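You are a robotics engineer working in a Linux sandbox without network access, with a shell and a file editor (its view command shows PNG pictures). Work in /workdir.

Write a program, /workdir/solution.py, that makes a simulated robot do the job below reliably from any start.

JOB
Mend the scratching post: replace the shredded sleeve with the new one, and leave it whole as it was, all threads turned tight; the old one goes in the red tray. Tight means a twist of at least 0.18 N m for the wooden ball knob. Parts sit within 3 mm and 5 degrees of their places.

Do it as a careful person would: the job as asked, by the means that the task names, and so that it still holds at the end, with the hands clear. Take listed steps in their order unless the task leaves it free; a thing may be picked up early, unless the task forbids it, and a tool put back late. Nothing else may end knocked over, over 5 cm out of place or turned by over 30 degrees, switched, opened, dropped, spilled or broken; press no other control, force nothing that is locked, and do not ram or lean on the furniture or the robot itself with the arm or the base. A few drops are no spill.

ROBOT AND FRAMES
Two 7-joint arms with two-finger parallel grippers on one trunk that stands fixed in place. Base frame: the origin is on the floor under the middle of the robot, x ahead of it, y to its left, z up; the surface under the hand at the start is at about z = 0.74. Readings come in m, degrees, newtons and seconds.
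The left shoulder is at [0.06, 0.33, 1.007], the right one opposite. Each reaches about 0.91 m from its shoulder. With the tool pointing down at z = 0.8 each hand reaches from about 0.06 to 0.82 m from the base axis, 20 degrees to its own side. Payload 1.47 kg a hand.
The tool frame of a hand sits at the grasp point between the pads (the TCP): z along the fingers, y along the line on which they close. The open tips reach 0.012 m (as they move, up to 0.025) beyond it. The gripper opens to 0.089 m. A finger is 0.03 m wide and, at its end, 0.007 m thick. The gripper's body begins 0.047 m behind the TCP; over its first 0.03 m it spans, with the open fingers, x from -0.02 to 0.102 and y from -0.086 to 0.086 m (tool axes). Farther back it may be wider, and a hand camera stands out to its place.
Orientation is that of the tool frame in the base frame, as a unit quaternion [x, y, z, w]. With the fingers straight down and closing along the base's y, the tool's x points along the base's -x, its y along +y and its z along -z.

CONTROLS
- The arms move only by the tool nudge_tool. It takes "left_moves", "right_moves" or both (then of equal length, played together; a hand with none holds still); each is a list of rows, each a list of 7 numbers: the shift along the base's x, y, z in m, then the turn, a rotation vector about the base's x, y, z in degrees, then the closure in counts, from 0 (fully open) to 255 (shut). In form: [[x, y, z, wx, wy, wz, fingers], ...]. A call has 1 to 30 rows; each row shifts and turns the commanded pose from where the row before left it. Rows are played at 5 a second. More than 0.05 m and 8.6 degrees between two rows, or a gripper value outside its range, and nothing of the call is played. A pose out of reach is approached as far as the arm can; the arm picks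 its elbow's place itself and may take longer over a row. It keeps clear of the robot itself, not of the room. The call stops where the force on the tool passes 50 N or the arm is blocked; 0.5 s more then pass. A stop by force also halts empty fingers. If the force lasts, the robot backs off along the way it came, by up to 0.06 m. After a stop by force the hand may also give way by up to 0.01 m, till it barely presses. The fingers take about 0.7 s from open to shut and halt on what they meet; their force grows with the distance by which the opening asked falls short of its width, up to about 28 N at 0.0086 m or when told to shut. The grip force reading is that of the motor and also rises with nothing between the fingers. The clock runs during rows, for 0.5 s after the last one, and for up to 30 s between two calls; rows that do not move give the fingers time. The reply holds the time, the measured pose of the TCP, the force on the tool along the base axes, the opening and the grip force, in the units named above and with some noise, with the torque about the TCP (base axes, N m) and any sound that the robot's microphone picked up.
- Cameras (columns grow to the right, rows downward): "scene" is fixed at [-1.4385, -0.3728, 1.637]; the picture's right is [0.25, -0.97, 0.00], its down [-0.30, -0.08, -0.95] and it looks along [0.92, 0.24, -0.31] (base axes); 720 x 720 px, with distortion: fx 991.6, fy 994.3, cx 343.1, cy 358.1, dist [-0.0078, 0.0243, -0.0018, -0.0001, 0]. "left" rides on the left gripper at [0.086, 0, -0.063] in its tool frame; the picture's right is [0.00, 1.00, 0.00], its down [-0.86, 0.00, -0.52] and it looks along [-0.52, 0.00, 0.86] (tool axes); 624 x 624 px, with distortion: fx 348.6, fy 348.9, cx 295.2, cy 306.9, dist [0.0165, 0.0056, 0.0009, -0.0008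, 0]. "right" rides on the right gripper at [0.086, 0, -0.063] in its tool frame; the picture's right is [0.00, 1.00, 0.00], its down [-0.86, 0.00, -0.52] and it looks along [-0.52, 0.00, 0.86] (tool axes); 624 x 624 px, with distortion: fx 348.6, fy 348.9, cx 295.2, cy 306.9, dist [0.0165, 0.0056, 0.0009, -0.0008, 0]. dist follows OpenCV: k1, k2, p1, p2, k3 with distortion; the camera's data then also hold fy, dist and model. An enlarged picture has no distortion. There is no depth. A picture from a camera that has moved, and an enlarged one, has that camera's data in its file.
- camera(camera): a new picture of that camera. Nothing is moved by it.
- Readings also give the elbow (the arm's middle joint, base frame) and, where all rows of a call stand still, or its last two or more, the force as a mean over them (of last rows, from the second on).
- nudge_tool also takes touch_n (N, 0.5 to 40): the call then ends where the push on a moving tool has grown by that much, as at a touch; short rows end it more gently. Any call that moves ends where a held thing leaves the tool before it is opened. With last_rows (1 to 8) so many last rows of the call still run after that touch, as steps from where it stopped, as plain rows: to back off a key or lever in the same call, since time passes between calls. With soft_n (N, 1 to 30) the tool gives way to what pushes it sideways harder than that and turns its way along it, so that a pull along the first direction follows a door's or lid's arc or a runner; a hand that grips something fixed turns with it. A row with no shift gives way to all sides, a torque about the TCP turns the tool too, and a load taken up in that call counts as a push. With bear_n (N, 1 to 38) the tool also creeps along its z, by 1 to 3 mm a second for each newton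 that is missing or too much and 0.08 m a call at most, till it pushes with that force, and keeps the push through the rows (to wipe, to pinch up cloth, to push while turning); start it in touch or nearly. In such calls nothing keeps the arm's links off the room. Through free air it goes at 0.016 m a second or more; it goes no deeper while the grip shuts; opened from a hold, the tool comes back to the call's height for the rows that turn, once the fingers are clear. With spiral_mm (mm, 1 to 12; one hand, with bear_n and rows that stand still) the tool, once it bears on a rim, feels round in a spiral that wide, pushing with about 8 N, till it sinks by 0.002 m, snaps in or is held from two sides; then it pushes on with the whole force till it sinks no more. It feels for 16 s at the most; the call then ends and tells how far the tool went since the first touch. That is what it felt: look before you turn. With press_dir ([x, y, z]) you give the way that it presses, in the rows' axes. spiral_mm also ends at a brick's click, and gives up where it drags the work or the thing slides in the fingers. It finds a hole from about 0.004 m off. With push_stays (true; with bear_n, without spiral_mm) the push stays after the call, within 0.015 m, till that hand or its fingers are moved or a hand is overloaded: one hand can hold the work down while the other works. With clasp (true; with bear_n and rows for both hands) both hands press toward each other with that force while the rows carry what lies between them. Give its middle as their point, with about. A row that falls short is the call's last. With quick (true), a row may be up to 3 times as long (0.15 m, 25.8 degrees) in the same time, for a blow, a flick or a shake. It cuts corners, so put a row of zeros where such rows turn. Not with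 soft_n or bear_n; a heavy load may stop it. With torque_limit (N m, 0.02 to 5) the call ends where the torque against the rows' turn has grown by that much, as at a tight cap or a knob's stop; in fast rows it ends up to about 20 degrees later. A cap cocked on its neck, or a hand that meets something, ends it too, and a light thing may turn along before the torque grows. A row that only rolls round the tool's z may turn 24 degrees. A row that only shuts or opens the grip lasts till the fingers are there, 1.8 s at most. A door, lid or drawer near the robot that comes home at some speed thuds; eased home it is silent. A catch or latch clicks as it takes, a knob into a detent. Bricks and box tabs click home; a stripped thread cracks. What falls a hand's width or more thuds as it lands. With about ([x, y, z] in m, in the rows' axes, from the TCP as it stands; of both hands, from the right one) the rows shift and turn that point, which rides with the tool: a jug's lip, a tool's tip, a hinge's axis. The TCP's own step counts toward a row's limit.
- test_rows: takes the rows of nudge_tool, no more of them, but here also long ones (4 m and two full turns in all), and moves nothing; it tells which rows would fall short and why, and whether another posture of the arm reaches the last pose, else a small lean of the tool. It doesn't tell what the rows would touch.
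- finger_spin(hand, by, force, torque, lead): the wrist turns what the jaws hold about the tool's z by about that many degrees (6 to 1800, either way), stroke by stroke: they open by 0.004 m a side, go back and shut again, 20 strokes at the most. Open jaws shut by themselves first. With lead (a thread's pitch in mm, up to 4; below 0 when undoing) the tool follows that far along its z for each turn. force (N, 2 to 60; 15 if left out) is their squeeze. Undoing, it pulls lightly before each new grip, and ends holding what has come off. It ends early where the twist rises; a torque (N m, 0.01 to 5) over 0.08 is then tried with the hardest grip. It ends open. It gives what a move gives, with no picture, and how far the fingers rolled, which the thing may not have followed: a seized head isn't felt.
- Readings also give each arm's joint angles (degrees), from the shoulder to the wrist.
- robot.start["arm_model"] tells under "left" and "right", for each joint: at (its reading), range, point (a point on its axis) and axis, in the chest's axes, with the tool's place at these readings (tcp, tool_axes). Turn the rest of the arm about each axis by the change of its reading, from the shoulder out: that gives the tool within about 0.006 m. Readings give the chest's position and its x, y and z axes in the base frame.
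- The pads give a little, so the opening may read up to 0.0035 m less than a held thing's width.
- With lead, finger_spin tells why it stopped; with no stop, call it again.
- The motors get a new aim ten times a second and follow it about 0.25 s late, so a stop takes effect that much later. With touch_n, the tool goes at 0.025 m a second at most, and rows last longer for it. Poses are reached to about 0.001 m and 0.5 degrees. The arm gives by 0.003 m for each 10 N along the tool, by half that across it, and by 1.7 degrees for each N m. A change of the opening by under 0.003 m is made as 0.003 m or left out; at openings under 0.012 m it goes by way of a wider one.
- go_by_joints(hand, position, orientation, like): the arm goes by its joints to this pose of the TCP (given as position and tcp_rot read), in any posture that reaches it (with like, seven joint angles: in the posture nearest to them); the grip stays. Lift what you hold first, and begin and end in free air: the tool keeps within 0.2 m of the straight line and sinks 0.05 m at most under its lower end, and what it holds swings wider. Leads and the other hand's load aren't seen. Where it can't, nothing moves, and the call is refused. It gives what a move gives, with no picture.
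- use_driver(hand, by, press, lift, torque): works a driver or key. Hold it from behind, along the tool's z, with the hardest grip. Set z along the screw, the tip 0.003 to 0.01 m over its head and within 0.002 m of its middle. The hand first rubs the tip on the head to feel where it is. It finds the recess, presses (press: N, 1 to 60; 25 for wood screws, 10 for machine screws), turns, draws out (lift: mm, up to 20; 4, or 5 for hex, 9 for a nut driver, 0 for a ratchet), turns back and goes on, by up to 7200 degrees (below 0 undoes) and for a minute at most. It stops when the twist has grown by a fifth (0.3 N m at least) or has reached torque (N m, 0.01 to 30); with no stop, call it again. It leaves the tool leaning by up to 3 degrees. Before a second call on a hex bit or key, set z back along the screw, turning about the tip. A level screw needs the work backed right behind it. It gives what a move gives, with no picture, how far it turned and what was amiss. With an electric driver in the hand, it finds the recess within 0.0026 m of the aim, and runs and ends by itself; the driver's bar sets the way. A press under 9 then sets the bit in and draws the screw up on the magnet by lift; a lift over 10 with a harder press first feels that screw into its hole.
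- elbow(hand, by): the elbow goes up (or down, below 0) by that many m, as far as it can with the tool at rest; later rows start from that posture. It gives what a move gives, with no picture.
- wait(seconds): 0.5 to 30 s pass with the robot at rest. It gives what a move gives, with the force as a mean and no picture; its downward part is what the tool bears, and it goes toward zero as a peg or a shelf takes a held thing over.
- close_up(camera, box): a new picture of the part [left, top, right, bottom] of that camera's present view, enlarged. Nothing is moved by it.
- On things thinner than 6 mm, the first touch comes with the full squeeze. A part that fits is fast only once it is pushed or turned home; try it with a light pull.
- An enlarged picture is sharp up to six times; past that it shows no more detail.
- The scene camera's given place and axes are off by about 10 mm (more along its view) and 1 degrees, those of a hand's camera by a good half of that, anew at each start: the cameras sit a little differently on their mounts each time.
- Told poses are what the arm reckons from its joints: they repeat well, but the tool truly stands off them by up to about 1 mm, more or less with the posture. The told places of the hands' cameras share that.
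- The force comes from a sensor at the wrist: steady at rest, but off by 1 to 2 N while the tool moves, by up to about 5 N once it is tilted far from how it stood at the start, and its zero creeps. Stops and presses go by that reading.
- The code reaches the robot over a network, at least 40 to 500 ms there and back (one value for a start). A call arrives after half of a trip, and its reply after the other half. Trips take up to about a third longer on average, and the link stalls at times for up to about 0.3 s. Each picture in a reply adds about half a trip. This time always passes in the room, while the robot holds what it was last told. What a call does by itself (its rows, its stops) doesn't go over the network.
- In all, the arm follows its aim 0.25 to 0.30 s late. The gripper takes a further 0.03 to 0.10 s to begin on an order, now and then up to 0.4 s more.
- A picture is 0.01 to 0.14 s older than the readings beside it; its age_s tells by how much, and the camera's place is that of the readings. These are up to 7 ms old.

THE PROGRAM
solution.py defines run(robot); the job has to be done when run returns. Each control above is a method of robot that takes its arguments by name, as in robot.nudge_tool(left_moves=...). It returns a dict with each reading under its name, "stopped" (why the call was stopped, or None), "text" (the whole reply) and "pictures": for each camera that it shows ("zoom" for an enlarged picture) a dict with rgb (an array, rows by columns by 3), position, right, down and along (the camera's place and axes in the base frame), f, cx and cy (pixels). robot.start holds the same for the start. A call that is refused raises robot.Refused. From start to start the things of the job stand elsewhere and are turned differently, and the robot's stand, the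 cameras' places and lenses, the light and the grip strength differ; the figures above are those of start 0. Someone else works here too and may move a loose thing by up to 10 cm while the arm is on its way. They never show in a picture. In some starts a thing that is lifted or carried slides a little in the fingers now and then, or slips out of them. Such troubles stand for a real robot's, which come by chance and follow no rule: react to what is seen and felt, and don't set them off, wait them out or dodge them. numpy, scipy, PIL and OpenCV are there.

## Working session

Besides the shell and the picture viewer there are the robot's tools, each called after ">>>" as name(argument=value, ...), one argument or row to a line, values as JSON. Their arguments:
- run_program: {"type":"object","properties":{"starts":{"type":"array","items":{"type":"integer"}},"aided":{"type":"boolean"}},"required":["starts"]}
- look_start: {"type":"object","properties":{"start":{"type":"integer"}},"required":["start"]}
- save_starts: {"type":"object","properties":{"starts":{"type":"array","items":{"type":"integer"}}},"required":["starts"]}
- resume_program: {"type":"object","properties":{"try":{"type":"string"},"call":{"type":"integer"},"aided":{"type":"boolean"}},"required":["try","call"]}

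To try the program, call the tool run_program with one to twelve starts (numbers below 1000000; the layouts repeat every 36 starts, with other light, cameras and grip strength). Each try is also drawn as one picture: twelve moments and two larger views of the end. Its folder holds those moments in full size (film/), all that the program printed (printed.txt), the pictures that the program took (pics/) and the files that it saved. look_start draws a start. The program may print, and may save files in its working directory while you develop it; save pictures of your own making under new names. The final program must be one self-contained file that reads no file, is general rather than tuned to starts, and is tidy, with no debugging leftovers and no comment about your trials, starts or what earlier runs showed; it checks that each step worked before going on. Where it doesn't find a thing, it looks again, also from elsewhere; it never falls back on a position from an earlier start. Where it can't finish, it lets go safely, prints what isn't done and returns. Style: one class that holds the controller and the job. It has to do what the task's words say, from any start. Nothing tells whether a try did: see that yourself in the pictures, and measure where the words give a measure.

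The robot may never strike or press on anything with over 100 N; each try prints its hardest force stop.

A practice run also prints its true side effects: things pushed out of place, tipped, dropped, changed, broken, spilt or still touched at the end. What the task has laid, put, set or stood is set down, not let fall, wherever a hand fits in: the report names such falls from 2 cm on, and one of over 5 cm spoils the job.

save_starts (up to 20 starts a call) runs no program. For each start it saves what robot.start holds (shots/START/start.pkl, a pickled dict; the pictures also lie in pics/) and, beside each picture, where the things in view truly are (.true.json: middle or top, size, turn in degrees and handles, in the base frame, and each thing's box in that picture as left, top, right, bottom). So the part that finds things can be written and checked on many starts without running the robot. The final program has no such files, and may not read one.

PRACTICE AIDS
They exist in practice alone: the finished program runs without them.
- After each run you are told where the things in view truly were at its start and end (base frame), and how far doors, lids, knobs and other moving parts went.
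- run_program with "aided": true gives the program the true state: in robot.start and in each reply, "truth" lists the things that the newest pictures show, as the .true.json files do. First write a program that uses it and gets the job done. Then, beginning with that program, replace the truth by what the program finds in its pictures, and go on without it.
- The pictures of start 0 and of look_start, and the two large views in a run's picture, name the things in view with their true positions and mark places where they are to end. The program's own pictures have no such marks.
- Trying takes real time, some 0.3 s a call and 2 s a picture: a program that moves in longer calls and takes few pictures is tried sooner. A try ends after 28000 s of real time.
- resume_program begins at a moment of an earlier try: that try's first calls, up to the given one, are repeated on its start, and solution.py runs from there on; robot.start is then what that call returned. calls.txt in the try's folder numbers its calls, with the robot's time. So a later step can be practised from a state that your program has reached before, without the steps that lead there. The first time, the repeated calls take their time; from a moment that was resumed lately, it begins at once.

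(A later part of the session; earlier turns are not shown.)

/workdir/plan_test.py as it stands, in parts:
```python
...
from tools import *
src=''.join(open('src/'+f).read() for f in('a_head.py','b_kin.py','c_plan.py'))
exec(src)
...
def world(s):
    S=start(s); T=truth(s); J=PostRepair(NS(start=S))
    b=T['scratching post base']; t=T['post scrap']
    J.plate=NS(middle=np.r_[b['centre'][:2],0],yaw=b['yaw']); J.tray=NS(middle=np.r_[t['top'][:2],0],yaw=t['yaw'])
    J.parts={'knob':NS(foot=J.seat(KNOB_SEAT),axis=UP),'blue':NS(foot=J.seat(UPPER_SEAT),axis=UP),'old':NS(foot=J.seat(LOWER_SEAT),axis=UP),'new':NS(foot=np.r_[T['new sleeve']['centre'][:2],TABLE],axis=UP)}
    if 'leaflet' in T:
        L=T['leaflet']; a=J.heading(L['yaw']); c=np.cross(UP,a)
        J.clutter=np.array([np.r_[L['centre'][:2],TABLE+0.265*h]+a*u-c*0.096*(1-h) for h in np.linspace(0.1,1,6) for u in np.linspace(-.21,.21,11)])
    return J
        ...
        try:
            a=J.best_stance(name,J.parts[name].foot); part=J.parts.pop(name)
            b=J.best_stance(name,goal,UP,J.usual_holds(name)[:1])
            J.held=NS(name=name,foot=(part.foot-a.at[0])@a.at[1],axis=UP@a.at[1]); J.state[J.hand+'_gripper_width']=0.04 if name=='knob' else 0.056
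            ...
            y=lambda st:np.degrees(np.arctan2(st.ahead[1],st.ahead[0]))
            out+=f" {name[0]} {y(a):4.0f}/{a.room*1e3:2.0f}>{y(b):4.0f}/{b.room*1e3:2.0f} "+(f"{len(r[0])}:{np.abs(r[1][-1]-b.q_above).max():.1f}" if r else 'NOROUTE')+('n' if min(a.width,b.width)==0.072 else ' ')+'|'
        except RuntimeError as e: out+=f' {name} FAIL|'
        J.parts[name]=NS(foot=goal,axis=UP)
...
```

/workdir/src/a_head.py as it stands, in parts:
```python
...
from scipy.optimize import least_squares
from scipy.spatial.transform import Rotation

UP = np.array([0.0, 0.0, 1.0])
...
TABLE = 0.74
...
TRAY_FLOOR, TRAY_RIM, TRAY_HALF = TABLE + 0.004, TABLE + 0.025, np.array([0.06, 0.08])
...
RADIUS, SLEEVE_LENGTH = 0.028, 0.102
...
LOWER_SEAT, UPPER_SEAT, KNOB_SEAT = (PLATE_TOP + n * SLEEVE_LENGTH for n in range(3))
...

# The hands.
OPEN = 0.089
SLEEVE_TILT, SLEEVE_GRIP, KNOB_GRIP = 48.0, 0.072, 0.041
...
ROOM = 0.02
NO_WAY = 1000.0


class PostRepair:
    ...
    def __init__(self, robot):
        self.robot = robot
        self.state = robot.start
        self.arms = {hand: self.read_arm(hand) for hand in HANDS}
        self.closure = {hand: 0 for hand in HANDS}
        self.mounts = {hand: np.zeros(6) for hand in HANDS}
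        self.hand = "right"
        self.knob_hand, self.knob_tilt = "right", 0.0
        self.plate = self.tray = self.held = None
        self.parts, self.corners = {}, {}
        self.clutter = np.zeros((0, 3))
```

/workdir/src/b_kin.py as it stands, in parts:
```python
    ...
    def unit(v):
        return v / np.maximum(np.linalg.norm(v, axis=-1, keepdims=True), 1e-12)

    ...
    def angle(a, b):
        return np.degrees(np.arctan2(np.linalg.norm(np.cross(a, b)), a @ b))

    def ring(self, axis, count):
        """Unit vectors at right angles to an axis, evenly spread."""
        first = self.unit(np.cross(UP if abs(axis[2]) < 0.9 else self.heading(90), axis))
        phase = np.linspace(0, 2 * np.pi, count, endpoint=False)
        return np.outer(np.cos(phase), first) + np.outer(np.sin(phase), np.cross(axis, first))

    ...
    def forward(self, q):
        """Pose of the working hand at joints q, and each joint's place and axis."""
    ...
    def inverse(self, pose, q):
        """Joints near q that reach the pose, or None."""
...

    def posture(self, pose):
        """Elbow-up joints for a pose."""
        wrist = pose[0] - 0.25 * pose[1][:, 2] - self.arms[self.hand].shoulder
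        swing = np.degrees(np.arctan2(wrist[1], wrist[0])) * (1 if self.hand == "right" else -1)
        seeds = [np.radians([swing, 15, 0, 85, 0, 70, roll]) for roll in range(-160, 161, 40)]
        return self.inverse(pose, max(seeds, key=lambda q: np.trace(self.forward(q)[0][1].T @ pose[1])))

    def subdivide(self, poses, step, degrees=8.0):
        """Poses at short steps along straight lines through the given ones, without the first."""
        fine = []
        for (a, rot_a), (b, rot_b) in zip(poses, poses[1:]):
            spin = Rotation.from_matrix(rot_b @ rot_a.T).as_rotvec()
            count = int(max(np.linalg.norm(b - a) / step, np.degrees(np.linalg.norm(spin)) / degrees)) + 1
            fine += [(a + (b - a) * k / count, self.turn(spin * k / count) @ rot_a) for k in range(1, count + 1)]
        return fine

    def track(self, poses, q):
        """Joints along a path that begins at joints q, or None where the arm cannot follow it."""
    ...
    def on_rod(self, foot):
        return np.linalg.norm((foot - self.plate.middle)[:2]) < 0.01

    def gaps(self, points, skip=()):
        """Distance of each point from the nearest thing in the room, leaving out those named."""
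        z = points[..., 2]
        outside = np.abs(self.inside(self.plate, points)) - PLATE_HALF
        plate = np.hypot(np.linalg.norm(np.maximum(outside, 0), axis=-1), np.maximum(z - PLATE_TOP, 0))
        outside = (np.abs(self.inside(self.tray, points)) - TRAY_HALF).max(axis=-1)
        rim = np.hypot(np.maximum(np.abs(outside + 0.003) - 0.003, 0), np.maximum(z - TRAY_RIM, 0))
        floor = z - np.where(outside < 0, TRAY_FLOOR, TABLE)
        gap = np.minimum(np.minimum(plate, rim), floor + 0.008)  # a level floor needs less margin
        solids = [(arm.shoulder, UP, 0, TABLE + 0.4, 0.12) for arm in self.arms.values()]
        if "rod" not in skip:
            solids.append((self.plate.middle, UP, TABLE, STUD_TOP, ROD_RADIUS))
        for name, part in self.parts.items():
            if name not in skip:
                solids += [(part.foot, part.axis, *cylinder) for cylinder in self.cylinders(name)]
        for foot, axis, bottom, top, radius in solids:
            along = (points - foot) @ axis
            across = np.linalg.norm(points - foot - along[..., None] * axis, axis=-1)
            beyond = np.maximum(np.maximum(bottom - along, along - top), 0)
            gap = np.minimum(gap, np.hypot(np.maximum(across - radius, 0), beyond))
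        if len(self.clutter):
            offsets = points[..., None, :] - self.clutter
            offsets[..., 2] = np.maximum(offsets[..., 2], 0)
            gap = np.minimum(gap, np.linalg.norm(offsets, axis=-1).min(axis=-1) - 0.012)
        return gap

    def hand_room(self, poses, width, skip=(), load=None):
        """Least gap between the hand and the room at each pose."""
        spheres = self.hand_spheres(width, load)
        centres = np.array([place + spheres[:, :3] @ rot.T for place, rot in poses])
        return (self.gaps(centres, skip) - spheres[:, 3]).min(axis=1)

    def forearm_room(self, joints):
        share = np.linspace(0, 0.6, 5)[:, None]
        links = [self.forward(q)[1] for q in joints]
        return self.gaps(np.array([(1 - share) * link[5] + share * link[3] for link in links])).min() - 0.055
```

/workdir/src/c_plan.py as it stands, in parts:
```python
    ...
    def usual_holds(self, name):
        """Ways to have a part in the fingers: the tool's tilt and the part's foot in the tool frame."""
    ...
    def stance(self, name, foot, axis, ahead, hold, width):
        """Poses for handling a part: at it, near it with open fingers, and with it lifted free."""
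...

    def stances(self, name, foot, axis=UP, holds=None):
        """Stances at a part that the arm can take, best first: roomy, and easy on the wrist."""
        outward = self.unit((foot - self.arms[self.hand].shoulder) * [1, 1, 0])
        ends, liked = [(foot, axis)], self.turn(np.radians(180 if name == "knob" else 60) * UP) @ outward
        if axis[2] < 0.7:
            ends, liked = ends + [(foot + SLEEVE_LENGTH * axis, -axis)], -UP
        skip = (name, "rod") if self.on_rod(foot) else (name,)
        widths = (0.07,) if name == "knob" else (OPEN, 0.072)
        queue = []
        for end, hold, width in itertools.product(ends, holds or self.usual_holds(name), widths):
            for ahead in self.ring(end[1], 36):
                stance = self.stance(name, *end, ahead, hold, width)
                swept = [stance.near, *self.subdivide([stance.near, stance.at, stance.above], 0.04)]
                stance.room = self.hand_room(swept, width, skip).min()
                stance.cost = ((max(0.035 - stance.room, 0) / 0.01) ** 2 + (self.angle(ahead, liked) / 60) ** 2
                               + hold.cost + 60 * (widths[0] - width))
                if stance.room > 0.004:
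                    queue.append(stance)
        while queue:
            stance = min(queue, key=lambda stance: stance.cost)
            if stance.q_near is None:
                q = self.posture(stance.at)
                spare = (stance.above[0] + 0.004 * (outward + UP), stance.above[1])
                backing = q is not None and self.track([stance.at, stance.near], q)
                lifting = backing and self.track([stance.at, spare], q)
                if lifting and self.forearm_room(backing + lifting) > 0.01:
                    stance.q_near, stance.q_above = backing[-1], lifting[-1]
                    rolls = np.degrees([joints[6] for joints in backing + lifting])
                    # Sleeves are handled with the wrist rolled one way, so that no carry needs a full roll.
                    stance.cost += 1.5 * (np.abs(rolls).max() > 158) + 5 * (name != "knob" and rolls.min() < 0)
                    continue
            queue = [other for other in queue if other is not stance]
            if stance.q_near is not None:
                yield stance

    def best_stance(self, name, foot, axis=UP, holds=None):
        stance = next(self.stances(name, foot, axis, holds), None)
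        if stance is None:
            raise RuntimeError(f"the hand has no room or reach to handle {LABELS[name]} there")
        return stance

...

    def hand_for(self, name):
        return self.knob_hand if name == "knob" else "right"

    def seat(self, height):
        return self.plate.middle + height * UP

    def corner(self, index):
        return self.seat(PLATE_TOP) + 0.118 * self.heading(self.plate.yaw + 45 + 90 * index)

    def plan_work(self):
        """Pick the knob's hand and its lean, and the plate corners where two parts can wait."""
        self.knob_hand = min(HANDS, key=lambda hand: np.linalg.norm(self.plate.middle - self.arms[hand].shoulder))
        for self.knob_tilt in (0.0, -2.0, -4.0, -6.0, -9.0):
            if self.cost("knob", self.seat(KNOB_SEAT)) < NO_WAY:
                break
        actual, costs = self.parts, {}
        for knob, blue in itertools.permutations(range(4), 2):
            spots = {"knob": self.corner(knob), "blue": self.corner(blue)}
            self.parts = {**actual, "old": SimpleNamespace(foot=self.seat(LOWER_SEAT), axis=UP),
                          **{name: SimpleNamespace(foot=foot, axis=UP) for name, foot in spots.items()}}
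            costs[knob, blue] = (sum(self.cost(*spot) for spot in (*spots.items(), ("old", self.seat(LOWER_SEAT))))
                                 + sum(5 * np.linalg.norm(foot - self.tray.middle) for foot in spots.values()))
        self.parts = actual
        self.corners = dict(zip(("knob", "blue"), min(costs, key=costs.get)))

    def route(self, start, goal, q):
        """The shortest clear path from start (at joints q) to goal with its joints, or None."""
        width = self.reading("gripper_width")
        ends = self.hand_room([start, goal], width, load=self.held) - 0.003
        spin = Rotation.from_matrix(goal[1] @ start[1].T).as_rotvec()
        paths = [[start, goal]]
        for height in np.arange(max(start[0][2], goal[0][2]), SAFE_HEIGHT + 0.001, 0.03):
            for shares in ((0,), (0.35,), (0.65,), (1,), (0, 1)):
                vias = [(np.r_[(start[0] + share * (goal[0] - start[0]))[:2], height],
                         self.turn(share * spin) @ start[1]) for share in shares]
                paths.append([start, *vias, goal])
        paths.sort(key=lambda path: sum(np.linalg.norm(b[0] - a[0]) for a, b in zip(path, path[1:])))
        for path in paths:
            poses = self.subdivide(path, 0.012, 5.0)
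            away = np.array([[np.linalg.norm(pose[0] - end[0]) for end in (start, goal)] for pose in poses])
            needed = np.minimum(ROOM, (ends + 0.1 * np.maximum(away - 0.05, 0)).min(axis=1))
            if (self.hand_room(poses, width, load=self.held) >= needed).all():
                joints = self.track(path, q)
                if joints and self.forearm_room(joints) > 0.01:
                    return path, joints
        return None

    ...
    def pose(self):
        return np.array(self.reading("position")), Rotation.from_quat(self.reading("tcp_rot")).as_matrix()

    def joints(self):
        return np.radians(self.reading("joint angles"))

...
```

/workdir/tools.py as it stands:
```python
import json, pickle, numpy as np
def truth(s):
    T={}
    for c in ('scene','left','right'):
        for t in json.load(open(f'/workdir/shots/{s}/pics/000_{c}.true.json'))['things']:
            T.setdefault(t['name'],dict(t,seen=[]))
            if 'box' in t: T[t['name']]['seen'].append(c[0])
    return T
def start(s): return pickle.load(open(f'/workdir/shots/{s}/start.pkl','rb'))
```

```bash
cd /workdir/src && python3 - <<'EOF'
s=open('c_plan.py').read()
s=s.replace('''        queue = []
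        for end, hold''','''        holds, queue = holds or self.usual_holds(name), []
        # Postures are taken from turning the hand away from the liked stance, as a carry will.
        home = self.stance(name, foot, axis, self.unit(liked - axis * (liked @ axis)), holds[0], widths[0]).at
        home = (home[0] - 0.05 * outward, home[1])
        q_home = self.posture(home)
        for end, hold''').replace("itertools.product(ends, holds or self.usual_holds(name), widths)","itertools.product(ends, holds, widths)")
s=s.replace('''                q = self.posture(stance.at)
                spare''','''                turned = q_home is not None and self.track([home, stance.at], q_home)
                q = turned[-1] if turned else self.posture(stance.at)
                spare''')
s=s.replace('''                    rolls = np.degrees([joints[6] for joints in backing + lifting])
                    # Sleeves are handled with the wrist rolled one way, so that no carry needs a full roll.
                    stance.cost += 1.5 * (np.abs(rolls).max() > 158) + 5 * (name != "knob" and rolls.min() < 0)
''','''                    roll = np.degrees(max(abs(joints[6]) for joints in backing + lifting))
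                    stance.cost += 1.5 * (roll > 160) + 6 * (not turned)
''')
s=s.replace("stance.cost = ((max(0.035 - stance.room, 0) / 0.01) ** 2 +","stance.cost = ((max(0.035 - stance.room, 0) / 0.012) ** 3 +")
open('c_plan.py','w').write(s)
s=open('b_kin.py').read()
s=s.replace('''        if "rod" not in skip:''','''        solids.append((np.zeros(3), UP, 0, TABLE + 1.0, 0.06))
        if "rod" not in skip:''')
open('b_kin.py','w').write(s)
EOF
cd /workdir && (python3 plan_test.py $(seq 0 17) > v/p1.txt & python3 plan_test.py $(seq 18 35) > v/p2.txt; wait; cat v/p1.txt v/p2.txt | sed 's/| k[^|]*|$//; s/corners //; s/  */ /g; s/ 3:0\.[0-7]//g; s/k [-0-9]*\/25>/k/; s/ b [0-9]*\/58>/b/; s/> [0-9]*\/58//')
```

```text
 0 l 0 k219 b129 t5.2 | k 160/22 |b 30/32 3:2.1 | o 100/33> 80/28 | n 100/40> 100/33 | b -0/32 NOROUTE 
 1 l 0 k142 b322 t5.7 | k-170/22 |b 90/45 | o 40/32> 130/29 3:2.3 | n 90/40> 50/28 3:2.1 | b 90/45 
 2 l 0 k110 b200 t5.0 | k 160/22 |b 100/33 | o 120/32> -90/33 NOROUTE | n 100/40> 120/32 | b 100/33 
 3 r 0 k104 b194 t6.5 | k 160/22 |b 90/35 | o 110/32> 70/22 | n 110/37> 110/32 | b 90/35 
 4 r 0 k31 b121 t3.6 | k 180/14 |b 30/27 3:1.9 | o 80/34> 70/33 | n 90/31> 80/34 | b 30/27 3:2.4 
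 5 l 0 k128 b218 t4.9 | k 170/22 |b 110/36 | o 130/28> 110/21 | n 110/29> 130/28 | b 110/36 
 6 l 0 k152 b332 t5.9 | k-160/22 |b 90/40 | o 60/28> 140/23 | n 90/40> 60/28 | b 90/40 
 7 r 0 k24 b204 t5.6 | k 170/14 |b 80/31 | o 120/32>-170/23 | n 100/29> 120/32 | b 80/43 
 8 l 0 k225 b135 t6.6 | k 170/22 |b 40/31 3:2.3 | o 100/34> 80/25 | n 100/40> 100/34 | b -0/31 NOROUTE 
 9 l 0 k152 b332 t7.7 | k-160/22 |b 80/36 | o 60/28> 120/33 | n 100/40> 60/28 | b 80/36 
10 l 0 k121 b211 t6.3 | k 160/22 |b 110/34 | o 120/24> 60/21 | n -10/21> 120/24 NOROUTEn| b 100/37 
11 l 0 k226 b136 t6.8 | k 170/22 |b 40/32 3:1.7 | o 100/34> 50/27 3:1.8 | n 110/40> 100/34 | b 60/16 
12 l 0 k49 b139 t5.6 | k 110/22 |b 50/24 | o 110/33> 100/29 | n 110/40> 110/33 | b 50/24 
13 l 0 k156 b336 t5.3 | k-160/22 |b 80/35 | o 60/32> 120/25 | n 110/40> 60/32 | b 80/35 
14 l 0 k137 b227 t4.6 | k 180/22 |b 90/51 | o 140/29> 140/12 | n -40/15> 140/29 NOROUTE | b 90/52 
15 l 0 k233 b143 t7.6 | k-170/22 |b 50/29 | o 90/34> 60/23 | n 90/40> 90/34 | b 60/18 
16 r 0 k33 b213 t3.2 | k -30/22 NOROUTE |b 110/30 | o 130/32>-160/31 | n 120/12> 130/32 | b 90/42 
17 l 0 k227 b137 t5.8 | k 170/22 |b 40/32 3:2.4 | o 100/34> 70/26 | n 110/37> 100/34 | b 50/22 NOROUTE 
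18 l 0 k140 b320 t5.9 | k 180/22 |b 90/47 | o 40/32> 130/30 3:2.2 | n 90/40> 40/32 NOROUTE | b 90/47 
19 l 0 k221 b131 t6.1 | k 160/22 |b 40/27 3:1.8 | o 100/33> 120/22 | n 110/40> 100/33 | b 50/19 NOROUTE 
20 l 0 k133 b313 t6.7 | k 180/22 |b 80/45 | o 40/29> 100/33 3:1.6 | n 130/40> 40/29 3:2.4 | b 80/45 
21 l 0 k142 b322 t5.3 | k-170/22 |b 90/45 | o 50/28> 120/32 3:1.9 | n 110/40> 50/28 3:2.5 | b 90/45 
22 l 0 k151 b331 t4.3 | k 110/22 |b 90/40 | o 50/32> 140/22 3:2.4 | n 120/40> 50/32 3:1.8 | b 90/40 
23 r -4 k147 b327 t10.3 | k-150/22 |b 80/38 | o 50/32> 140/28 | n 100/40> 50/32 | b 80/38 
24 l 0 k135 b315 t5.8 | k 180/22 |b 90/50 | o 40/31> 120/24 3:2.1 | n 100/40> 40/31 3:2.6 | b 90/50 
25 r 0 k35 b215 t5.1 | k 90/22 NOROUTE |b 80/46 | o 130/31>-140/25 NOROUTE | n 110/22> 130/31n| b 80/50 
26 l 0 k120 b210 t4.9 | k 160/22 |b 80/31 | o 120/26> 100/22 | n 90/40> 120/26 | b 100/37 
27 r 0 k35 b125 t5.9 | k 180/15 |b 30/31 3:2.3 | o 90/34> 80/33 | n 100/40> 90/34 | b 30/31 NOROUTE 
28 r 0 k180 b0 t2.6 | k-140/22 |b 100/33 | o 80/32> 80/29 | n 130/40> 80/32 | b 100/33 
29 l 0 k115 b205 t5.1 | k 160/22 |b 110/31 | o 120/31> 60/31 | n 110/40> 120/31 | b 100/35 
30 l 0 k94 b184 t7.2 | k 150/22 |b 80/35 | o 100/32> 40/32 3:1.8 | n 110/40> 100/32 | b 80/35 
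31 r -2 k233 b143 t9.4 | k-170/22 |b 50/29 | o 90/34> 100/23 | n 110/40> 90/34 | b 40/30 NOROUTE 
32 l 0 k111 b201 t4.9 | k 160/22 |b 90/37 | o 120/32> 80/21 | n 110/22> 120/32 | b 90/37 
33 r 0 k112 b202 t6.0 | k 170/22 |b 90/32 | o 120/32>-120/33 NOROUTE | n 100/40> 120/32 | b 80/42 
34 r 0 k106 b196 t4.1 | k 160/22 |b 90/34 | o 110/30> 90/28 | n -80/28> 110/30 NOROUTE | b 90/36 
35 r 0 k25 b205 t2.6 | k 170/15 |b 80/43 | o 120/31> 100/16 | n 130/25> 120/31 | b 80/43 
```

```bash
cd /workdir/src && python3 - <<'EOF'
s=open('c_plan.py').read()
s=s.replace('''                    roll = np.degrees(max(abs(joints[6]) for joints in backing + lifting))
                    stance.cost += 1.5 * (roll > 160) + 6 * (not turned)
''','''                    bend, roll = np.abs(np.degrees(backing + lifting))[:, 5:].T
                    stance.cost += max(25 - bend.min(), 0) / 6 + 1.5 * (roll.max() > 160) + 6 * (not turned)
''')
s=s.replace("(self.angle(ahead, liked) / 60) ** 2","(self.angle(ahead, liked) / 50) ** 2")
open('c_plan.py','w').write(s)
s=open('../plan_test.py').read()
s=s.replace('''(f"{len(r[0])}:{np.abs(r[1][-1]-b.q_above).max():.1f}" if r else 'NOROUTE')''','''((f"{len(r[0])}:{np.abs(r[1][-1]-b.q_above).max():.1f}"+('' if J.track([b.above,b.at,b.near],r[1][-1]) else 'STUCK')) if r else 'NOROUTE')''')
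open('../plan_test.py','w').write(s)
EOF
cd /workdir && cat > pt.sh <<'EOF'
python3 plan_test.py $(seq 0 17) > v/p1.txt & python3 plan_test.py $(seq 18 35) > v/p2.txt; wait; cat v/p1.txt v/p2.txt | sed 's/| k[^|]*|$//; s/corners //; s/  */ /g; s/ [23]:0\.[0-7]//g; s/k [-0-9]*\/25>/k/; s/ b [0-9]*\/58>/b/; s/> [0-9]*\/58//; s/ t[0-9.]* //'
EOF
bash pt.sh
```

```text
 0 l 0 k219 b129| k 160/22 |b 20/34 NOROUTE | o 100/33> 80/28 | n 100/40> 100/33 | b -0/32 NOROUTE 
 1 l 0 k232 b142| k 170/22 |b 10/41 NOROUTE | o 100/34> 90/32 | n 90/40> 100/34 | b 30/27 NOROUTE 
 2 l 0 k110 b200| k 160/22 |b 100/33 | o 120/32> -90/33 NOROUTE | n 100/40> 120/32 | b 100/33 
 3 r 0 k104 b194| k 160/22 |b 90/35 | o 110/32> 70/22 | n 110/37> 110/32 | b 90/35 
 4 r 0 k121 b301| k 180/22 |b 70/46 | o -20/34> 120/23 NOROUTE | n 90/31> -20/34 NOROUTE | b 70/46 
 5 l 0 k128 b218| k 170/22 |b 110/36 | o 130/28> 110/21 | n 110/29> 130/28 | b 110/36 
 6 l 0 k242 b152| k 180/22 |b 10/34 NOROUTE | o 100/34> 140/23 | n 90/40> 100/34 | b 10/34 NOROUTE 
 7 r 0 k24 b204| k 170/14 |b 80/31 | o 120/32>-170/23 | n 100/29> 120/32 | b 80/43 
 8 l 0 k315 b135| k 170/15 |b 20/38 NOROUTE | o 90/34> 80/25 | n 100/40> 90/34 | b -0/31 NOROUTE 
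 9 l 0 k62 b152| k 120/22 |b 20/35 NOROUTE | o 90/33> 120/33 | n 100/40> 90/33 | b 50/31 NOROUTE 
10 l 0 k121 b211| k 160/22 |b 100/32 | o 120/24> 60/21 | n -10/21> 120/24 NOROUTEn| b 100/37 
11 l 0 k226 b136| k 170/22 |b 40/32 3:1.7 | o 100/34> 120/16 | n 110/40> 100/34 | b 50/12 NOROUTE 
12 l 0 k49 b139| k 110/22 |b 50/24 | o 110/33> 110/22 | n 110/40> 110/33 | b 50/24 
13 l 0 k336 b156| k-170/14 |b 20/47 NOROUTE | o 100/34> 50/24 3:1.9 | n 110/40> 100/34 | b 60/19 NOROUTEn
14 l 0 k137 b227| k 180/22 |b 90/51 | o 140/29> 140/12 | n -40/15> 140/29 NOROUTE | b 90/52 
15 l 0 k143 b323| k-170/22 |b 90/45 | o -0/33> 130/20 3:2.3STUCK | n 90/40> 50/29 | b 90/45 
16 r 0 k33 b213| k 180/14 |b 110/30 | o 130/32>-160/31 | n 120/12> 130/32 | b 90/42 
17 l 0 k137 b317| k 180/22 |b 90/49 | o 10/34> 120/21 3:2.1 | n 110/40> 10/34 NOROUTE | b 90/49 
18 l 0 k230 b140| k 170/22 |b 20/41 NOROUTE | o 100/32> 130/30 | n 90/40> 100/34 | b 20/41 NOROUTE 
19 l 0 k221 b131| k 160/22 |b 20/31 NOROUTE | o 100/33> 120/22 | n 110/40> 100/33 | b 40/16 NOROUTE 
20 l 0 k223 b133| k 160/22 |b 10/35 NOROUTE | o 90/34> 100/33 | n 130/40> 90/34 | b -0/24 NOROUTE 
21 l 0 k232 b142| k 170/22 |b 20/39 NOROUTE | o 100/34> 120/32 | n 110/40> 100/34 | b 60/20 NOROUTE 
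22 l 0 k151 b331| k 110/22 |b 90/40 | o 60/27> 140/22 | n 120/40> 60/27 | b 90/40 
23 r -4 k147 b327| k-150/22 |b 80/38 | o 60/22> 110/25 | n 100/40> 60/22 | b 80/38 
24 l 0 k225 b135| k 170/22 |b 20/38 NOROUTE | o 100/34> 120/17 | n 100/40> 100/34 | b 50/20 NOROUTE 
25 r 0 k35 b215| k 180/15 |b 80/46 | o 130/31>-140/25 NOROUTE | n 110/22> 130/31n| b 80/50 
26 l 0 k120 b210| k 160/22 |b 80/31 | o 120/26> 100/22 | n 90/40> 120/26 | b 100/37 
27 r 0 k35 b215| k 180/15 |b 130/20 | o 130/31> 90/25 | n 100/28> 130/31 | b 90/43 
28 r 0 k180 b0| k-140/22 |b 100/33 | o 80/32> 80/29 | n 130/40> 80/32 | b 100/33 
29 l 0 k115 b205| k 160/22 |b 110/31 | o 120/31> 60/31 | n 110/40> 120/31 | b 100/35 
30 l 0 k94 b184| k 150/22 |b 90/30 | o 100/32> 80/22 | n 110/40> 100/32 | b 90/30 
31 r -2 k143 b323| k-160/22 |b 80/39 | o 50/29> 130/31 | n 110/40> 50/29 | b 80/39 
32 l 0 k111 b201| k 160/22 |b 90/37 | o 120/32> 80/21 | n 110/22> 120/32 | b 90/37 
33 r 0 k112 b202| k 170/22 |b 90/32 | o 120/32>-120/33 NOROUTE | n 100/40> 120/32 | b 80/42 
34 r 0 k106 b196| k 170/21 |b 90/34 | o 110/30> 90/28 | n -20/40> 110/30 NOROUTE | b 90/36 
35 r 0 k25 b205| k 170/15 |b 80/43 | o 120/31> 100/16 | n 130/25> 120/31 | b 80/43 
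```

```bash
cd /workdir/src && python3 - <<'EOF'
s=open('b_kin.py').read()
a=s.index("    def posture(self"); b=s.index("    def subdivide")
s=s[:a]+'''    def posture(self, pose):
        """Elbow-up joints for a pose, or None."""
        wrist = pose[0] - 0.25 * pose[1][:, 2] - self.arms[self.hand].shoulder
        swing = np.degrees(np.arctan2(wrist[1], wrist[0])) * (1 if self.hand == "right" else -1)
        seeds = [np.radians([swing, 10, 0, 90, twist, bend, roll]) for roll in range(-150, 151, 50)
                 for twist, bend in ((0, 80), (-55, 45), (55, 45))]
        return self.inverse(pose, max(seeds, key=lambda q: np.trace(self.forward(q)[0][1].T @ pose[1])))

'''+s[b:]
open('b_kin.py','w').write(s)
s=open('c_plan.py').read()
a=s.index("    def stances(self"); b=s.index("    def hand_for")
s=s[:a]+'''    def stances(self, name, foot, axis=UP, holds=None, side_costs=(0.0, 0.0)):
        """Stances at a part that the arm can take, best first: roomy, and easy on the wrist.

        A slanted hand comes from the arm's right (side 0) or left (side 1); a change of side takes
        a full roll of the wrist, so side_costs steers both ends of a carry to the same one.
        """
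        outward = self.unit((foot - self.arms[self.hand].shoulder) * [1, 1, 0])
        lying = axis[2] < 0.7
        ends = [(foot, axis)] + [(foot + SLEEVE_LENGTH * axis, -axis)] * int(lying)
        skip = (name, "rod") if self.on_rod(foot) else (name,)
        widths = (0.07,) if name == "knob" else (OPEN, 0.072)
        queue = []
        for end, hold, width in itertools.product(ends, holds or self.usual_holds(name), widths):
            for ahead in self.ring(end[1], 36):
                stance = self.stance(name, *end, ahead, hold, width)
                swept = [stance.near, *self.subdivide([stance.near, stance.at, stance.above], 0.04)]
                stance.room = self.hand_room(swept, width, skip).min()
                stance.side = int(np.cross(outward, ahead)[2] < 0)
                askew = self.angle(ahead, -UP) if lying else self.angle(ahead, outward) - (180 if name == "knob" else 60)
                stance.cost = ((max(0.035 - stance.room, 0) / 0.012) ** 3 + (askew / 55) ** 2 + hold.cost
                               + 60 * (widths[0] - width) + (0 if lying or name == "knob" else side_costs[stance.side]))
                queue += [stance] * int(stance.room > 0.004)
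        while queue:
            stance = queue.pop(np.argmin([stance.cost for stance in queue]))
            if stance.q_near is not None:
                yield stance
            elif self.fill_in_joints(stance, outward):
                queue.append(stance)

    def fill_in_joints(self, stance, outward):
        """Add the arm's postures and their cost to a stance; False if the arm cannot take it."""
        q = self.posture(stance.at)
        spare = (stance.above[0] + 0.004 * (outward + UP), stance.above[1])
        backing = q is not None and self.track([stance.at, stance.near], q)
        lifting = backing and self.track([stance.at, spare], q)
        if not lifting or self.forearm_room(backing + lifting) < 0.01:
            return False
        stance.q_near, stance.q_above = backing[-1], lifting[-1]
        bend, roll = np.degrees(backing + lifting)[:, 5:].T
        stance.cost += max(25 - bend.min(), 0) / 5 + max(np.abs(roll).max() - 150, 0) / 5
        return bend.min() > 10

    def cost(self, name, foot, side):
        """How awkward it is to handle an upright part at a place, from a given side."""
        working, self.hand = self.hand, self.hand_for(name)
        stance = next(self.stances(name, foot, UP, self.usual_holds(name)[:1], self.prefer(side)), None)
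        self.hand = working
        return stance.cost if stance else NO_WAY

    @staticmethod
    def prefer(side):
        return (0.0, 8.0) if side == 0 else (8.0, 0.0)

'''+s[b:]
s=s.replace('if self.cost("knob", self.seat(KNOB_SEAT)) < NO_WAY:','if self.cost("knob", self.seat(KNOB_SEAT), 0) < NO_WAY:')
a=s.index("        actual, costs"); b=s.index("    def route(")
s=s[:a]+'''        actual, costs = self.parts, {}
        to_tray = [self.cost("old", self.tray.middle + TRAY_FLOOR * UP, side) for side in (0, 1)]
        for knob, blue in itertools.permutations(range(4), 2):
            spots = {"knob": self.corner(knob), "blue": self.corner(blue), "old": self.seat(LOWER_SEAT)}
            self.parts = {**actual, **{name: SimpleNamespace(foot=foot, axis=UP) for name, foot in spots.items()}}
            costs[knob, blue] = (self.cost("knob", spots["knob"], 0)
                                 + min(self.cost("blue", spots["blue"], side) + side for side in (0, 1))
                                 + min(self.cost("old", spots["old"], side) + to_tray[side] + side for side in (0, 1))
                                 + sum(4 * np.linalg.norm(foot - self.tray.middle) for foot in spots.values()))
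        self.parts = actual
        self.corners = dict(zip(("knob", "blue"), min(costs, key=costs.get)))

'''+s[b:]
open('c_plan.py','w').write(s)
s=open('../plan_test.py').read()
s=s.replace('''a=J.best_stance(name,J.parts[name].foot); part=J.parts.pop(name)''','''sc=[J.cost(name,goal,side)+side for side in (0,1)]; a=next(J.stances(name,J.parts[name].foot,side_costs=sc)); part=J.parts.pop(name)''').replace("b=J.best_stance(name,goal,UP,J.usual_holds(name)[:1])","b=next(J.stances(name,goal,UP,J.usual_holds(name)[:1],J.prefer(a.side)))")
open('../plan_test.py','w').write(s)
EOF
cd /workdir && bash pt.sh; grep -o ' t[0-9.]* ' v/p1.txt | tr -d '\n'
```

```text
 0 l 0 k129 b309| k 170/22 |b 90/54 | o -10/34> 10/36 | n -10/30> -20/22 | b 90/54 
 1 l 0 k232 b142| k 170/22 | b -20/58> -10/46 | o 100/34> 90/32 | n 90/40> 100/34 | b -40/30> -20/58 
 2 l 0 k110 b200| k 160/22 |b 100/33 | o 120/32> -10/40 NOROUTE | n 100/40> 120/32 | b 100/33 
 3 r 0 k104 b194| k 160/22 |b 90/35 | o 110/32> 80/17 | n 110/37> 110/32 | b 90/35 
 4 r 0 k121 b301| k 180/22 |b 70/46 | o -20/34> -10/40 | n -40/40> -20/34 | b 70/46 
 5 l 0 k128 b218| k 170/22 |b 110/36 | o 130/28> 110/21 | n 110/29> 130/28 | b 110/36 
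 6 l 0 k242 b332| k 180/22 |b 90/40 | o -20/32> -10/40 | n -110/16> -20/32 | b 90/40 
 7 r 0 k24 b294| k 170/14 |b 70/51 | o -40/33> -20/40 | n -140/20> -50/32 | b 70/51 
 8 l 0 k135 b315| k 180/22 |b 90/50 | o -10/30> -0/33 | n -30/19> -20/10 | b 90/50 
 9 l 0 k242 b332| k 180/22 |b 80/36 | o -20/32> 10/40 | n -20/40> -20/32 | b 80/36 
10 l 0 k121 b301| k 160/22 |b 90/54 | o -20/34> 20/31 | n -10/21> -10/34n| b 90/54 
11 l 0 k136 b316| k 180/22 |b 90/49 | o -0/34> 20/34 | n -10/33> 10/19 | b 90/49 
18 l 0 k230 b320| k 170/22 |b 90/47 | o -20/32> -20/40 | n -40/14> -20/32 | b 90/47 
19 l 0 k131 b311| k 170/22 |b 90/53 | o -10/34> -0/32 | n -10/30> -0/25 | b 90/53 
20 l 0 k223 b133| k 160/22 | b -30/58> -20/41 | o 90/34> 100/33 | n 130/40> 90/34 | b -20/34> -30/58 
21 l 0 k232 b142| k 170/22 | b -20/58> -0/32 | o 100/34> 120/32 | n 110/40> 100/34 | b -30/28> -20/58 
22 l 0 k241 b151| k 180/22 | b -20/58> -10/43 | o 100/34> 140/22 | n 120/40> 100/34 | b -10/41> -20/58 
23 r -4 k237 b327| k-170/22 |b 80/38 | o -30/32> -10/40 | n -30/38> -30/32 | b 80/38 
24 l 0 k135 b315| k 180/22 |b 90/50 | o -10/30> -0/37 | n -10/38> 10/34 | b 90/50 
25 r 0 k35 b215| k 180/15 |b 80/46 | o -60/31> -20/40 | n 110/22> 130/31n| b 80/50 
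26 l 0 k120 b210| k 160/22 |b 80/31 | o 120/26> 100/22 | n 90/40> 120/26 | b 100/37 
27 r 0 k35 b125| k 180/15 | b -30/58> -20/32 | o 90/34> 90/25 | n 100/40> 90/34 | b -40/31> -30/58 
28 r 0 k180 b0| k-140/22 |b 100/33 | o 80/32> 80/29 | n 120/40> 80/32 | b 100/33 
29 l 0 k205 b295| k 150/22 |b 80/54 | o -20/34> -0/36 | n -20/26> -30/34 | b 80/54 
30 l 0 k94 b274| k 150/22 |b 80/54 | o -30/34> -10/35 | n -20/31> -20/32 | b 80/54 
31 r -2 k233 b143| k-170/22 | b -40/58> -20/40 | o 90/34> 100/23 | n 110/40> 90/34 | b -40/31> -40/58 
32 l 0 k111 b201| k 160/22 |b 90/37 | o 120/32> 80/21 | n 110/22> 120/32 | b 90/37 
33 r 0 k202 b292| k 160/22 |b 70/52 | o -40/33> -20/40 | n 100/40> -40/33 NOROUTE | b 70/52 
34 r 0 k106 b196| k 170/21 |b 90/34 | o 110/30> 90/28 | n -20/40> 110/30 NOROUTE | b 90/36 
35 r 0 k25 b295| k 170/15 |b 70/50 | o -40/33> -20/40 | n -60/25> -50/32 | b 70/50 
 t7.6  t6.7  t7.1  t7.4  t4.4  t6.8  t7.2  t5.1  t6.9  t8.8  t6.8  t7.7 Traceback (most recent call last):
  File "/workdir/plan_test.py", line 23, in <module>
    sc=[J.cost(name,goal,side)+side for side in (0,1)]; a=next(J.stances(name,J.parts[name].foot,side_costs=sc)); part=J.parts.pop(name)
                                                          ~~~~^^^^^^^^^^^^^^^^^^^^^^^^^^^^^^^^^^^^^^^^^^^^^^^^^^
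StopIteration
```

```bash
cd /workdir/src && python3 - <<'EOF'
s=open('c_plan.py').read()
a=s.index("    def cost(self"); b=s.index("    def hand_for")
s=s[:a]+'''    def side_costs(self, name, foot):
        """How awkward it is to handle an upright part at a place, from either side."""
        working, self.hand = self.hand, self.hand_for(name)
        costs = np.full(2, NO_WAY)
        for stance in self.stances(name, foot, UP, self.usual_holds(name)[:1], (0.0, 0.5)):
            costs = np.minimum(costs, stance.cost + (SIDE_CHANGE * (np.arange(2) != stance.side) if name != "knob" else 0))
            if stance.cost >= costs.max():
                break
        self.hand = working
        return costs

'''+s[b:]
s=s.replace('if self.cost("knob", self.seat(KNOB_SEAT), 0) < NO_WAY:','if self.side_costs("knob", self.seat(KNOB_SEAT)).min() < NO_WAY:')
a=s.index("        actual, costs"); b=s.index("    def route(")
s=s[:a]+'''        actual, costs = self.parts, {}
        for corners in itertools.permutations(range(4), 2):
            self.parts, self.corners = dict(actual), dict(zip(("knob", "blue"), corners))
            costs[corners] = sum(4 * np.linalg.norm(self.corner(index) - self.tray.middle) for index in corners)
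            for name, place in PLAN[:4]:
                taking = self.side_costs(name, self.parts[name].foot) if place != "corner" else 0
                self.parts[name] = SimpleNamespace(foot=self.goal(name, place), axis=UP)
                costs[corners] += (taking + self.side_costs(name, self.parts[name].foot)).min()
        self.parts, self.corners = actual, dict(zip(("knob", "blue"), min(costs, key=costs.get)))

'''+s[b:]
s=s.replace('''    def plan_work(self):''','''    def goal(self, name, place):
        if place == "corner":
            return self.corner(self.corners[name])
        if place == "tray":
            return self.tray.middle + TRAY_FLOOR * UP
        return self.seat({"new": LOWER_SEAT, "blue": UPPER_SEAT, "knob": KNOB_SEAT}[name])

    def plan_work(self):''')
a=s.index("        queue = []\n"); b=s.index("        while queue:")
s=s[:a]+'''        queue, shares = [], np.linspace(0, 1, 5)
        for end, hold, width in itertools.product(ends, holds or self.usual_holds(name), widths):
            around = [self.stance(name, *end, ahead, hold, width) for ahead in self.ring(end[1], 36)]
            swept = [(one.at[0] + share * (pose[0] - one.at[0]), pose[1])
                     for one in around for pose in (one.near, one.above) for share in shares]
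            for stance, room in zip(around, self.hand_room(swept, width, skip).reshape(36, -1).min(axis=1)):
                stance.room, stance.side = room, int(np.cross(outward, stance.ahead)[2] < 0)
                askew = self.angle(stance.ahead, outward) - (180 if name == "knob" else 60)
                stance.cost = ((max(0.035 - room, 0) / 0.012) ** 3 + hold.cost + 60 * (widths[0] - width)
                               + ((self.angle(stance.ahead, -UP) if lying else askew) / 55) ** 2
                               + (0 if lying or name == "knob" else side_costs[stance.side]))
                queue += [stance] * int(room > 0.004)
'''+s[b:]
open('c_plan.py','w').write(s)
s=open('a_head.py').read().replace("NO_WAY = 1000.0\n","SIDE_CHANGE, NO_WAY = 8.0, 1000.0\n").replace('''
# The hands.''','''PLAN = (("knob", "corner"), ("blue", "corner"), ("old", "tray"), ("new", "rod"), ("blue", "rod"), ("knob", "rod"))

# The hands.''')
open('a_head.py','w').write(s)
s=open('b_kin.py').read()
s=s.replace('''        if len(self.clutter):
            offsets = points[..., None, :] - self.clutter
            offsets[..., 2] = np.maximum(offsets[..., 2], 0)
            gap = np.minimum(gap, np.linalg.norm(offsets, axis=-1).min(axis=-1) - 0.012)
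        return gap''','''        return np.minimum(gap, self.clutter.query(points, distance_upper_bound=0.1)[0] - 0.012)''')
open('b_kin.py','w').write(s)
s=open('a_head.py').read().replace("self.clutter = np.zeros((0, 3))","self.clutter = KDTree(np.zeros((1, 3)))").replace("from scipy.spatial.transform","from scipy.spatial import KDTree\nfrom scipy.spatial.transform")
open('a_head.py','w').write(s)
s=open('../plan_test.py').read()
s=s.replace("sc=[J.cost(name,goal,side)+side for side in (0,1)]","sc=J.side_costs(name,goal)").replace("J.prefer(a.side)","8.0*(np.arange(2)!=a.side)").replace("except RuntimeError","except StopIteration").replace("J.clutter=np.array([","J.clutter=KDTree([")
open('../plan_test.py','w').write(s)
EOF
cd /workdir && bash pt.sh; grep -o ' t[0-9.]* ' v/p1.txt | tr -d '\n'
```

```text
 0 l 0 k219 b309| k 160/22 |b 90/54 | o -20/33> 10/36 | n -10/30> -20/33 | b 90/54 
 1 l 0 k232 b142| k 170/22 | b -20/58> -10/46 | o 100/34> 90/32 | n 90/40> 100/34 | b -40/30> -20/58 
 2 l 0 k200 b110| k 150/22 | b -20/58> -10/41 | o 100/32> 130/24 | n 100/40> 100/32 | b -10/41> -20/58 
 3 r 0 k194 b284| k-120/22 |b 70/54 | o -40/34> -40/37 | n -10/40> -40/34 | b 70/54 
 4 r 0 k121 b301| k 180/22 |b 70/46 | o -20/34> -10/40 | n -40/40> -20/34 | b 70/46 
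 5 l 0 k218 b128| k 160/22 | b -20/58> 10/40 | o 100/33> 110/25 | n 120/40> 100/33 | b -20/ 7> -20/58 
 6 l 0 k242 b152| k 180/22 | b -20/58> -10/54 | o 100/34> 140/22 | n 90/40> 100/34 | b -10/46> -20/58 
 7 r 0 k294 b114| k-120/22 | b -40/58> -30/31 | o 70/34> 110/21 | n 100/40> 70/34 | b -40/31> -40/58 
 8 l 0 k225 b135| k 170/22 | b -20/58> -10/38 | o 100/34> 80/24 | n 100/40> 100/34 | b -10/38> -20/58 
 9 l 0 k62 b152| k 120/22 | b -20/58> -10/31 | o 90/33> 120/33 | n 100/40> 90/33 | b -20/31> -20/58 
10 l 0 k31 b121| k 90/22 | b -20/58> -10/31 | o 100/32> 140/22 | n 110/40> 100/32 | b -30/31> -20/58 
11 l 0 k46 b136| k 110/21 | b -20/58> -0/33 | o 100/34> 130/23 | n 110/40> 100/34 | b -10/31> -20/58 
12 l 0 k229 b139| k 180/20 | b -0/58> 30/36 | o 110/33> 100/29 | n 110/40> 110/33 | blue FAIL
13 l 0 k246 b336| k-170/22 |b 80/35 | o -20/32> 10/25 | n -10/29> -20/21 | b 80/35 
14 l 0 k137 b47| k 180/22 | b -20/58> -40/22 | o 100/34> 130/18 | n 120/40> 100/34 | b -40/22> -20/58 
15 l 0 k233 b323| k-170/22 |b 90/45 | o -30/32> -10/41 | n -20/21> -30/32 | b 90/45 
16 r 0 k303 b123| k-120/22 | b -30/58> -20/33 | o 80/34> 140/28 | n 120/40> 80/34 | b -20/33> -30/58 
17 l 0 k227 b317| k 170/22 |b 90/49 | o -20/32> 10/40 | n -20/35> -40/32 | b 90/49 
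18 l 0 k230 b140| k 170/22 | b -20/58> -10/43 | o 110/33> 130/30 | n 90/40> 100/34 | b -10/43> -20/58 
19 l 0 k221 b131| k 160/22 | b -20/58> -20/32 | o 100/33> 120/22 | n 110/40> 100/33 | b -20/32> -20/58 
20 l 0 k223 b133| k 160/22 | b -30/58> -20/41 | o 90/34> 100/33 | n 130/40> 90/34 | b -20/34> -30/58 
21 l 0 k232 b142| k 170/22 | b -20/58> -0/32 | o 100/34> 120/30 | n 110/40> 100/34 | b -30/28> -20/58 
22 l 0 k241 b151| k 180/22 | b -20/58> -10/42 | o 100/34> 140/22 | n 120/40> 100/34 | b -10/41> -20/58 
23 r -4 k147 b57| k-150/22 | b -30/58> -30/22 | o 90/34> 140/28 | n 100/40> 90/34 | b -30/22> -30/58 
24 l 0 k225 b315| k 170/22 |b 90/50 | o -20/33> -0/37 | n -10/38> -30/32 | b 90/50 
25 r 0 k125 b35| k 180/22 | b -40/58> -60/31 | o 80/34> 120/31 | n 110/40> 80/34 | b -60/31> -40/58 
26 l 0 k210 b120| k 150/22 | b -20/58> -10/34 | o 110/32> 100/31 | n 90/40> 100/32 | b -30/33> -20/58 
27 r 0 k305 b125| k-110/22 | b -30/58> -20/32 | o 80/34> 90/25 | n 100/40> 80/34 | b -40/31> -30/58 
28 r 0 k180 b0| k-140/22 |b 100/33 | o 80/32> 80/29 | n 120/40> 80/32 | b 100/33 
29 l 0 k205 b295| k 150/22 |b 80/54 | o -20/34> -0/36 | n -20/26> -30/34 | b 80/54 
30 l 0 k94 b274| k 150/22 |b 80/54 | o -30/34> -10/35 | n -20/31> -20/32 | b 80/54 
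31 r -2 k143 b53| k-160/22 | b -40/58> -40/29 | o 80/33> 130/31 | n 110/40> 80/33 | b -40/29> -40/58 
32 l 0 k201 b111| k 140/22 | b -30/58> -20/47 | o 90/32> 80/21 | n 110/40> 90/32 | b -50/26> -30/58 
33 r 0 k292 b112| k-130/22 | b -40/58> -30/45 | o 70/34> 110/17 | n 100/40> 70/34 | b -30/45> -40/58 
34 r 0 k106 b286| k 170/21 |b 80/54 | o -30/34> -10/40 | n -20/40> -30/34 | b 80/54 
35 r 0 k205 b115| k 160/22 | b -40/58> -30/32 | o 80/34> 100/23 | n 130/40> 80/34 | b -30/32> -40/58 
 t15.2  t12.5  t16.0  t13.5  t14.0  t16.7  t16.5  t16.5  t18.9  t15.0  t17.0  t18.7  t15.6  t12.2  t14.8  t18.5  t12.5  t15.2 
```

```bash
cd /workdir/src && python3 - <<'EOF'
s=open('c_plan.py').read()
s=s.replace("PLAN[:4]","PLAN[:-1]")
a=s.index("    def fill_in_joints"); b=s.index("    def side_costs")
s=s[:a]+'''    def fill_in_joints(self, stance, outward):
        """Add the arm's postures and their cost to a stance; False if the arm cannot take it."""
        key = (self.hand, *np.round(np.r_[stance.at[0], stance.at[1].ravel(), stance.above[0]], 5))
        if key not in self.known_joints:
            q = self.posture(stance.at)
            spare = (stance.above[0] + 0.004 * (outward + UP), stance.above[1])
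            backing = q is not None and self.track([stance.at, stance.near], q)
            self.known_joints[key] = backing, backing and self.track([stance.at, spare], q)
        backing, lifting = self.known_joints[key]
        if not lifting or self.forearm_room(backing + lifting) < 0.01:
            return False
        stance.q_near, stance.q_above = backing[-1], lifting[-1]
        bend, roll = np.degrees(backing + lifting)[:, 5:].T
        stance.cost += max(25 - bend.min(), 0) / 5 + max(np.abs(roll).max() - 150, 0) / 5
        return bend.min() > 10

'''+s[b:]
open('c_plan.py','w').write(s)
s=open('a_head.py').read().replace("self.parts, self.corners = {}, {}","self.parts, self.corners, self.known_joints = {}, {}, {}")
open('a_head.py','w').write(s)
EOF
cd /workdir && bash pt.sh > v/pt.txt; grep -E 'FAIL|NOROUTE|STUCK|/ [0-9]|/1[0-9]' v/pt.txt; grep -o ' t[0-9.]* ' v/p1.txt | tr -d '\n'
```

```text
12 l 0 k49 b319| k 110/22 |b 100/54 | o -0/32> 130/30 NOROUTE | n -10/40> 10/32 | b 100/54 
14 l 0 k137 b47| k 180/22 | b -20/58> -40/22 | o 100/34> 130/18 | n 120/40> 100/34 | b -40/22> -20/58 
33 r 0 k292 b112| k-130/22 | b -40/58> -30/45 | o 70/34> 110/17 | n 100/40> 70/34 | b -30/45> -40/58 
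 t4.3  t4.7  t6.4  t4.0  t4.3  t4.6  t5.3  t5.7  t4.4  t3.9  t4.5  t3.9  t4.0  t3.7  t4.2  t4.3  t4.1  t3.9 
```

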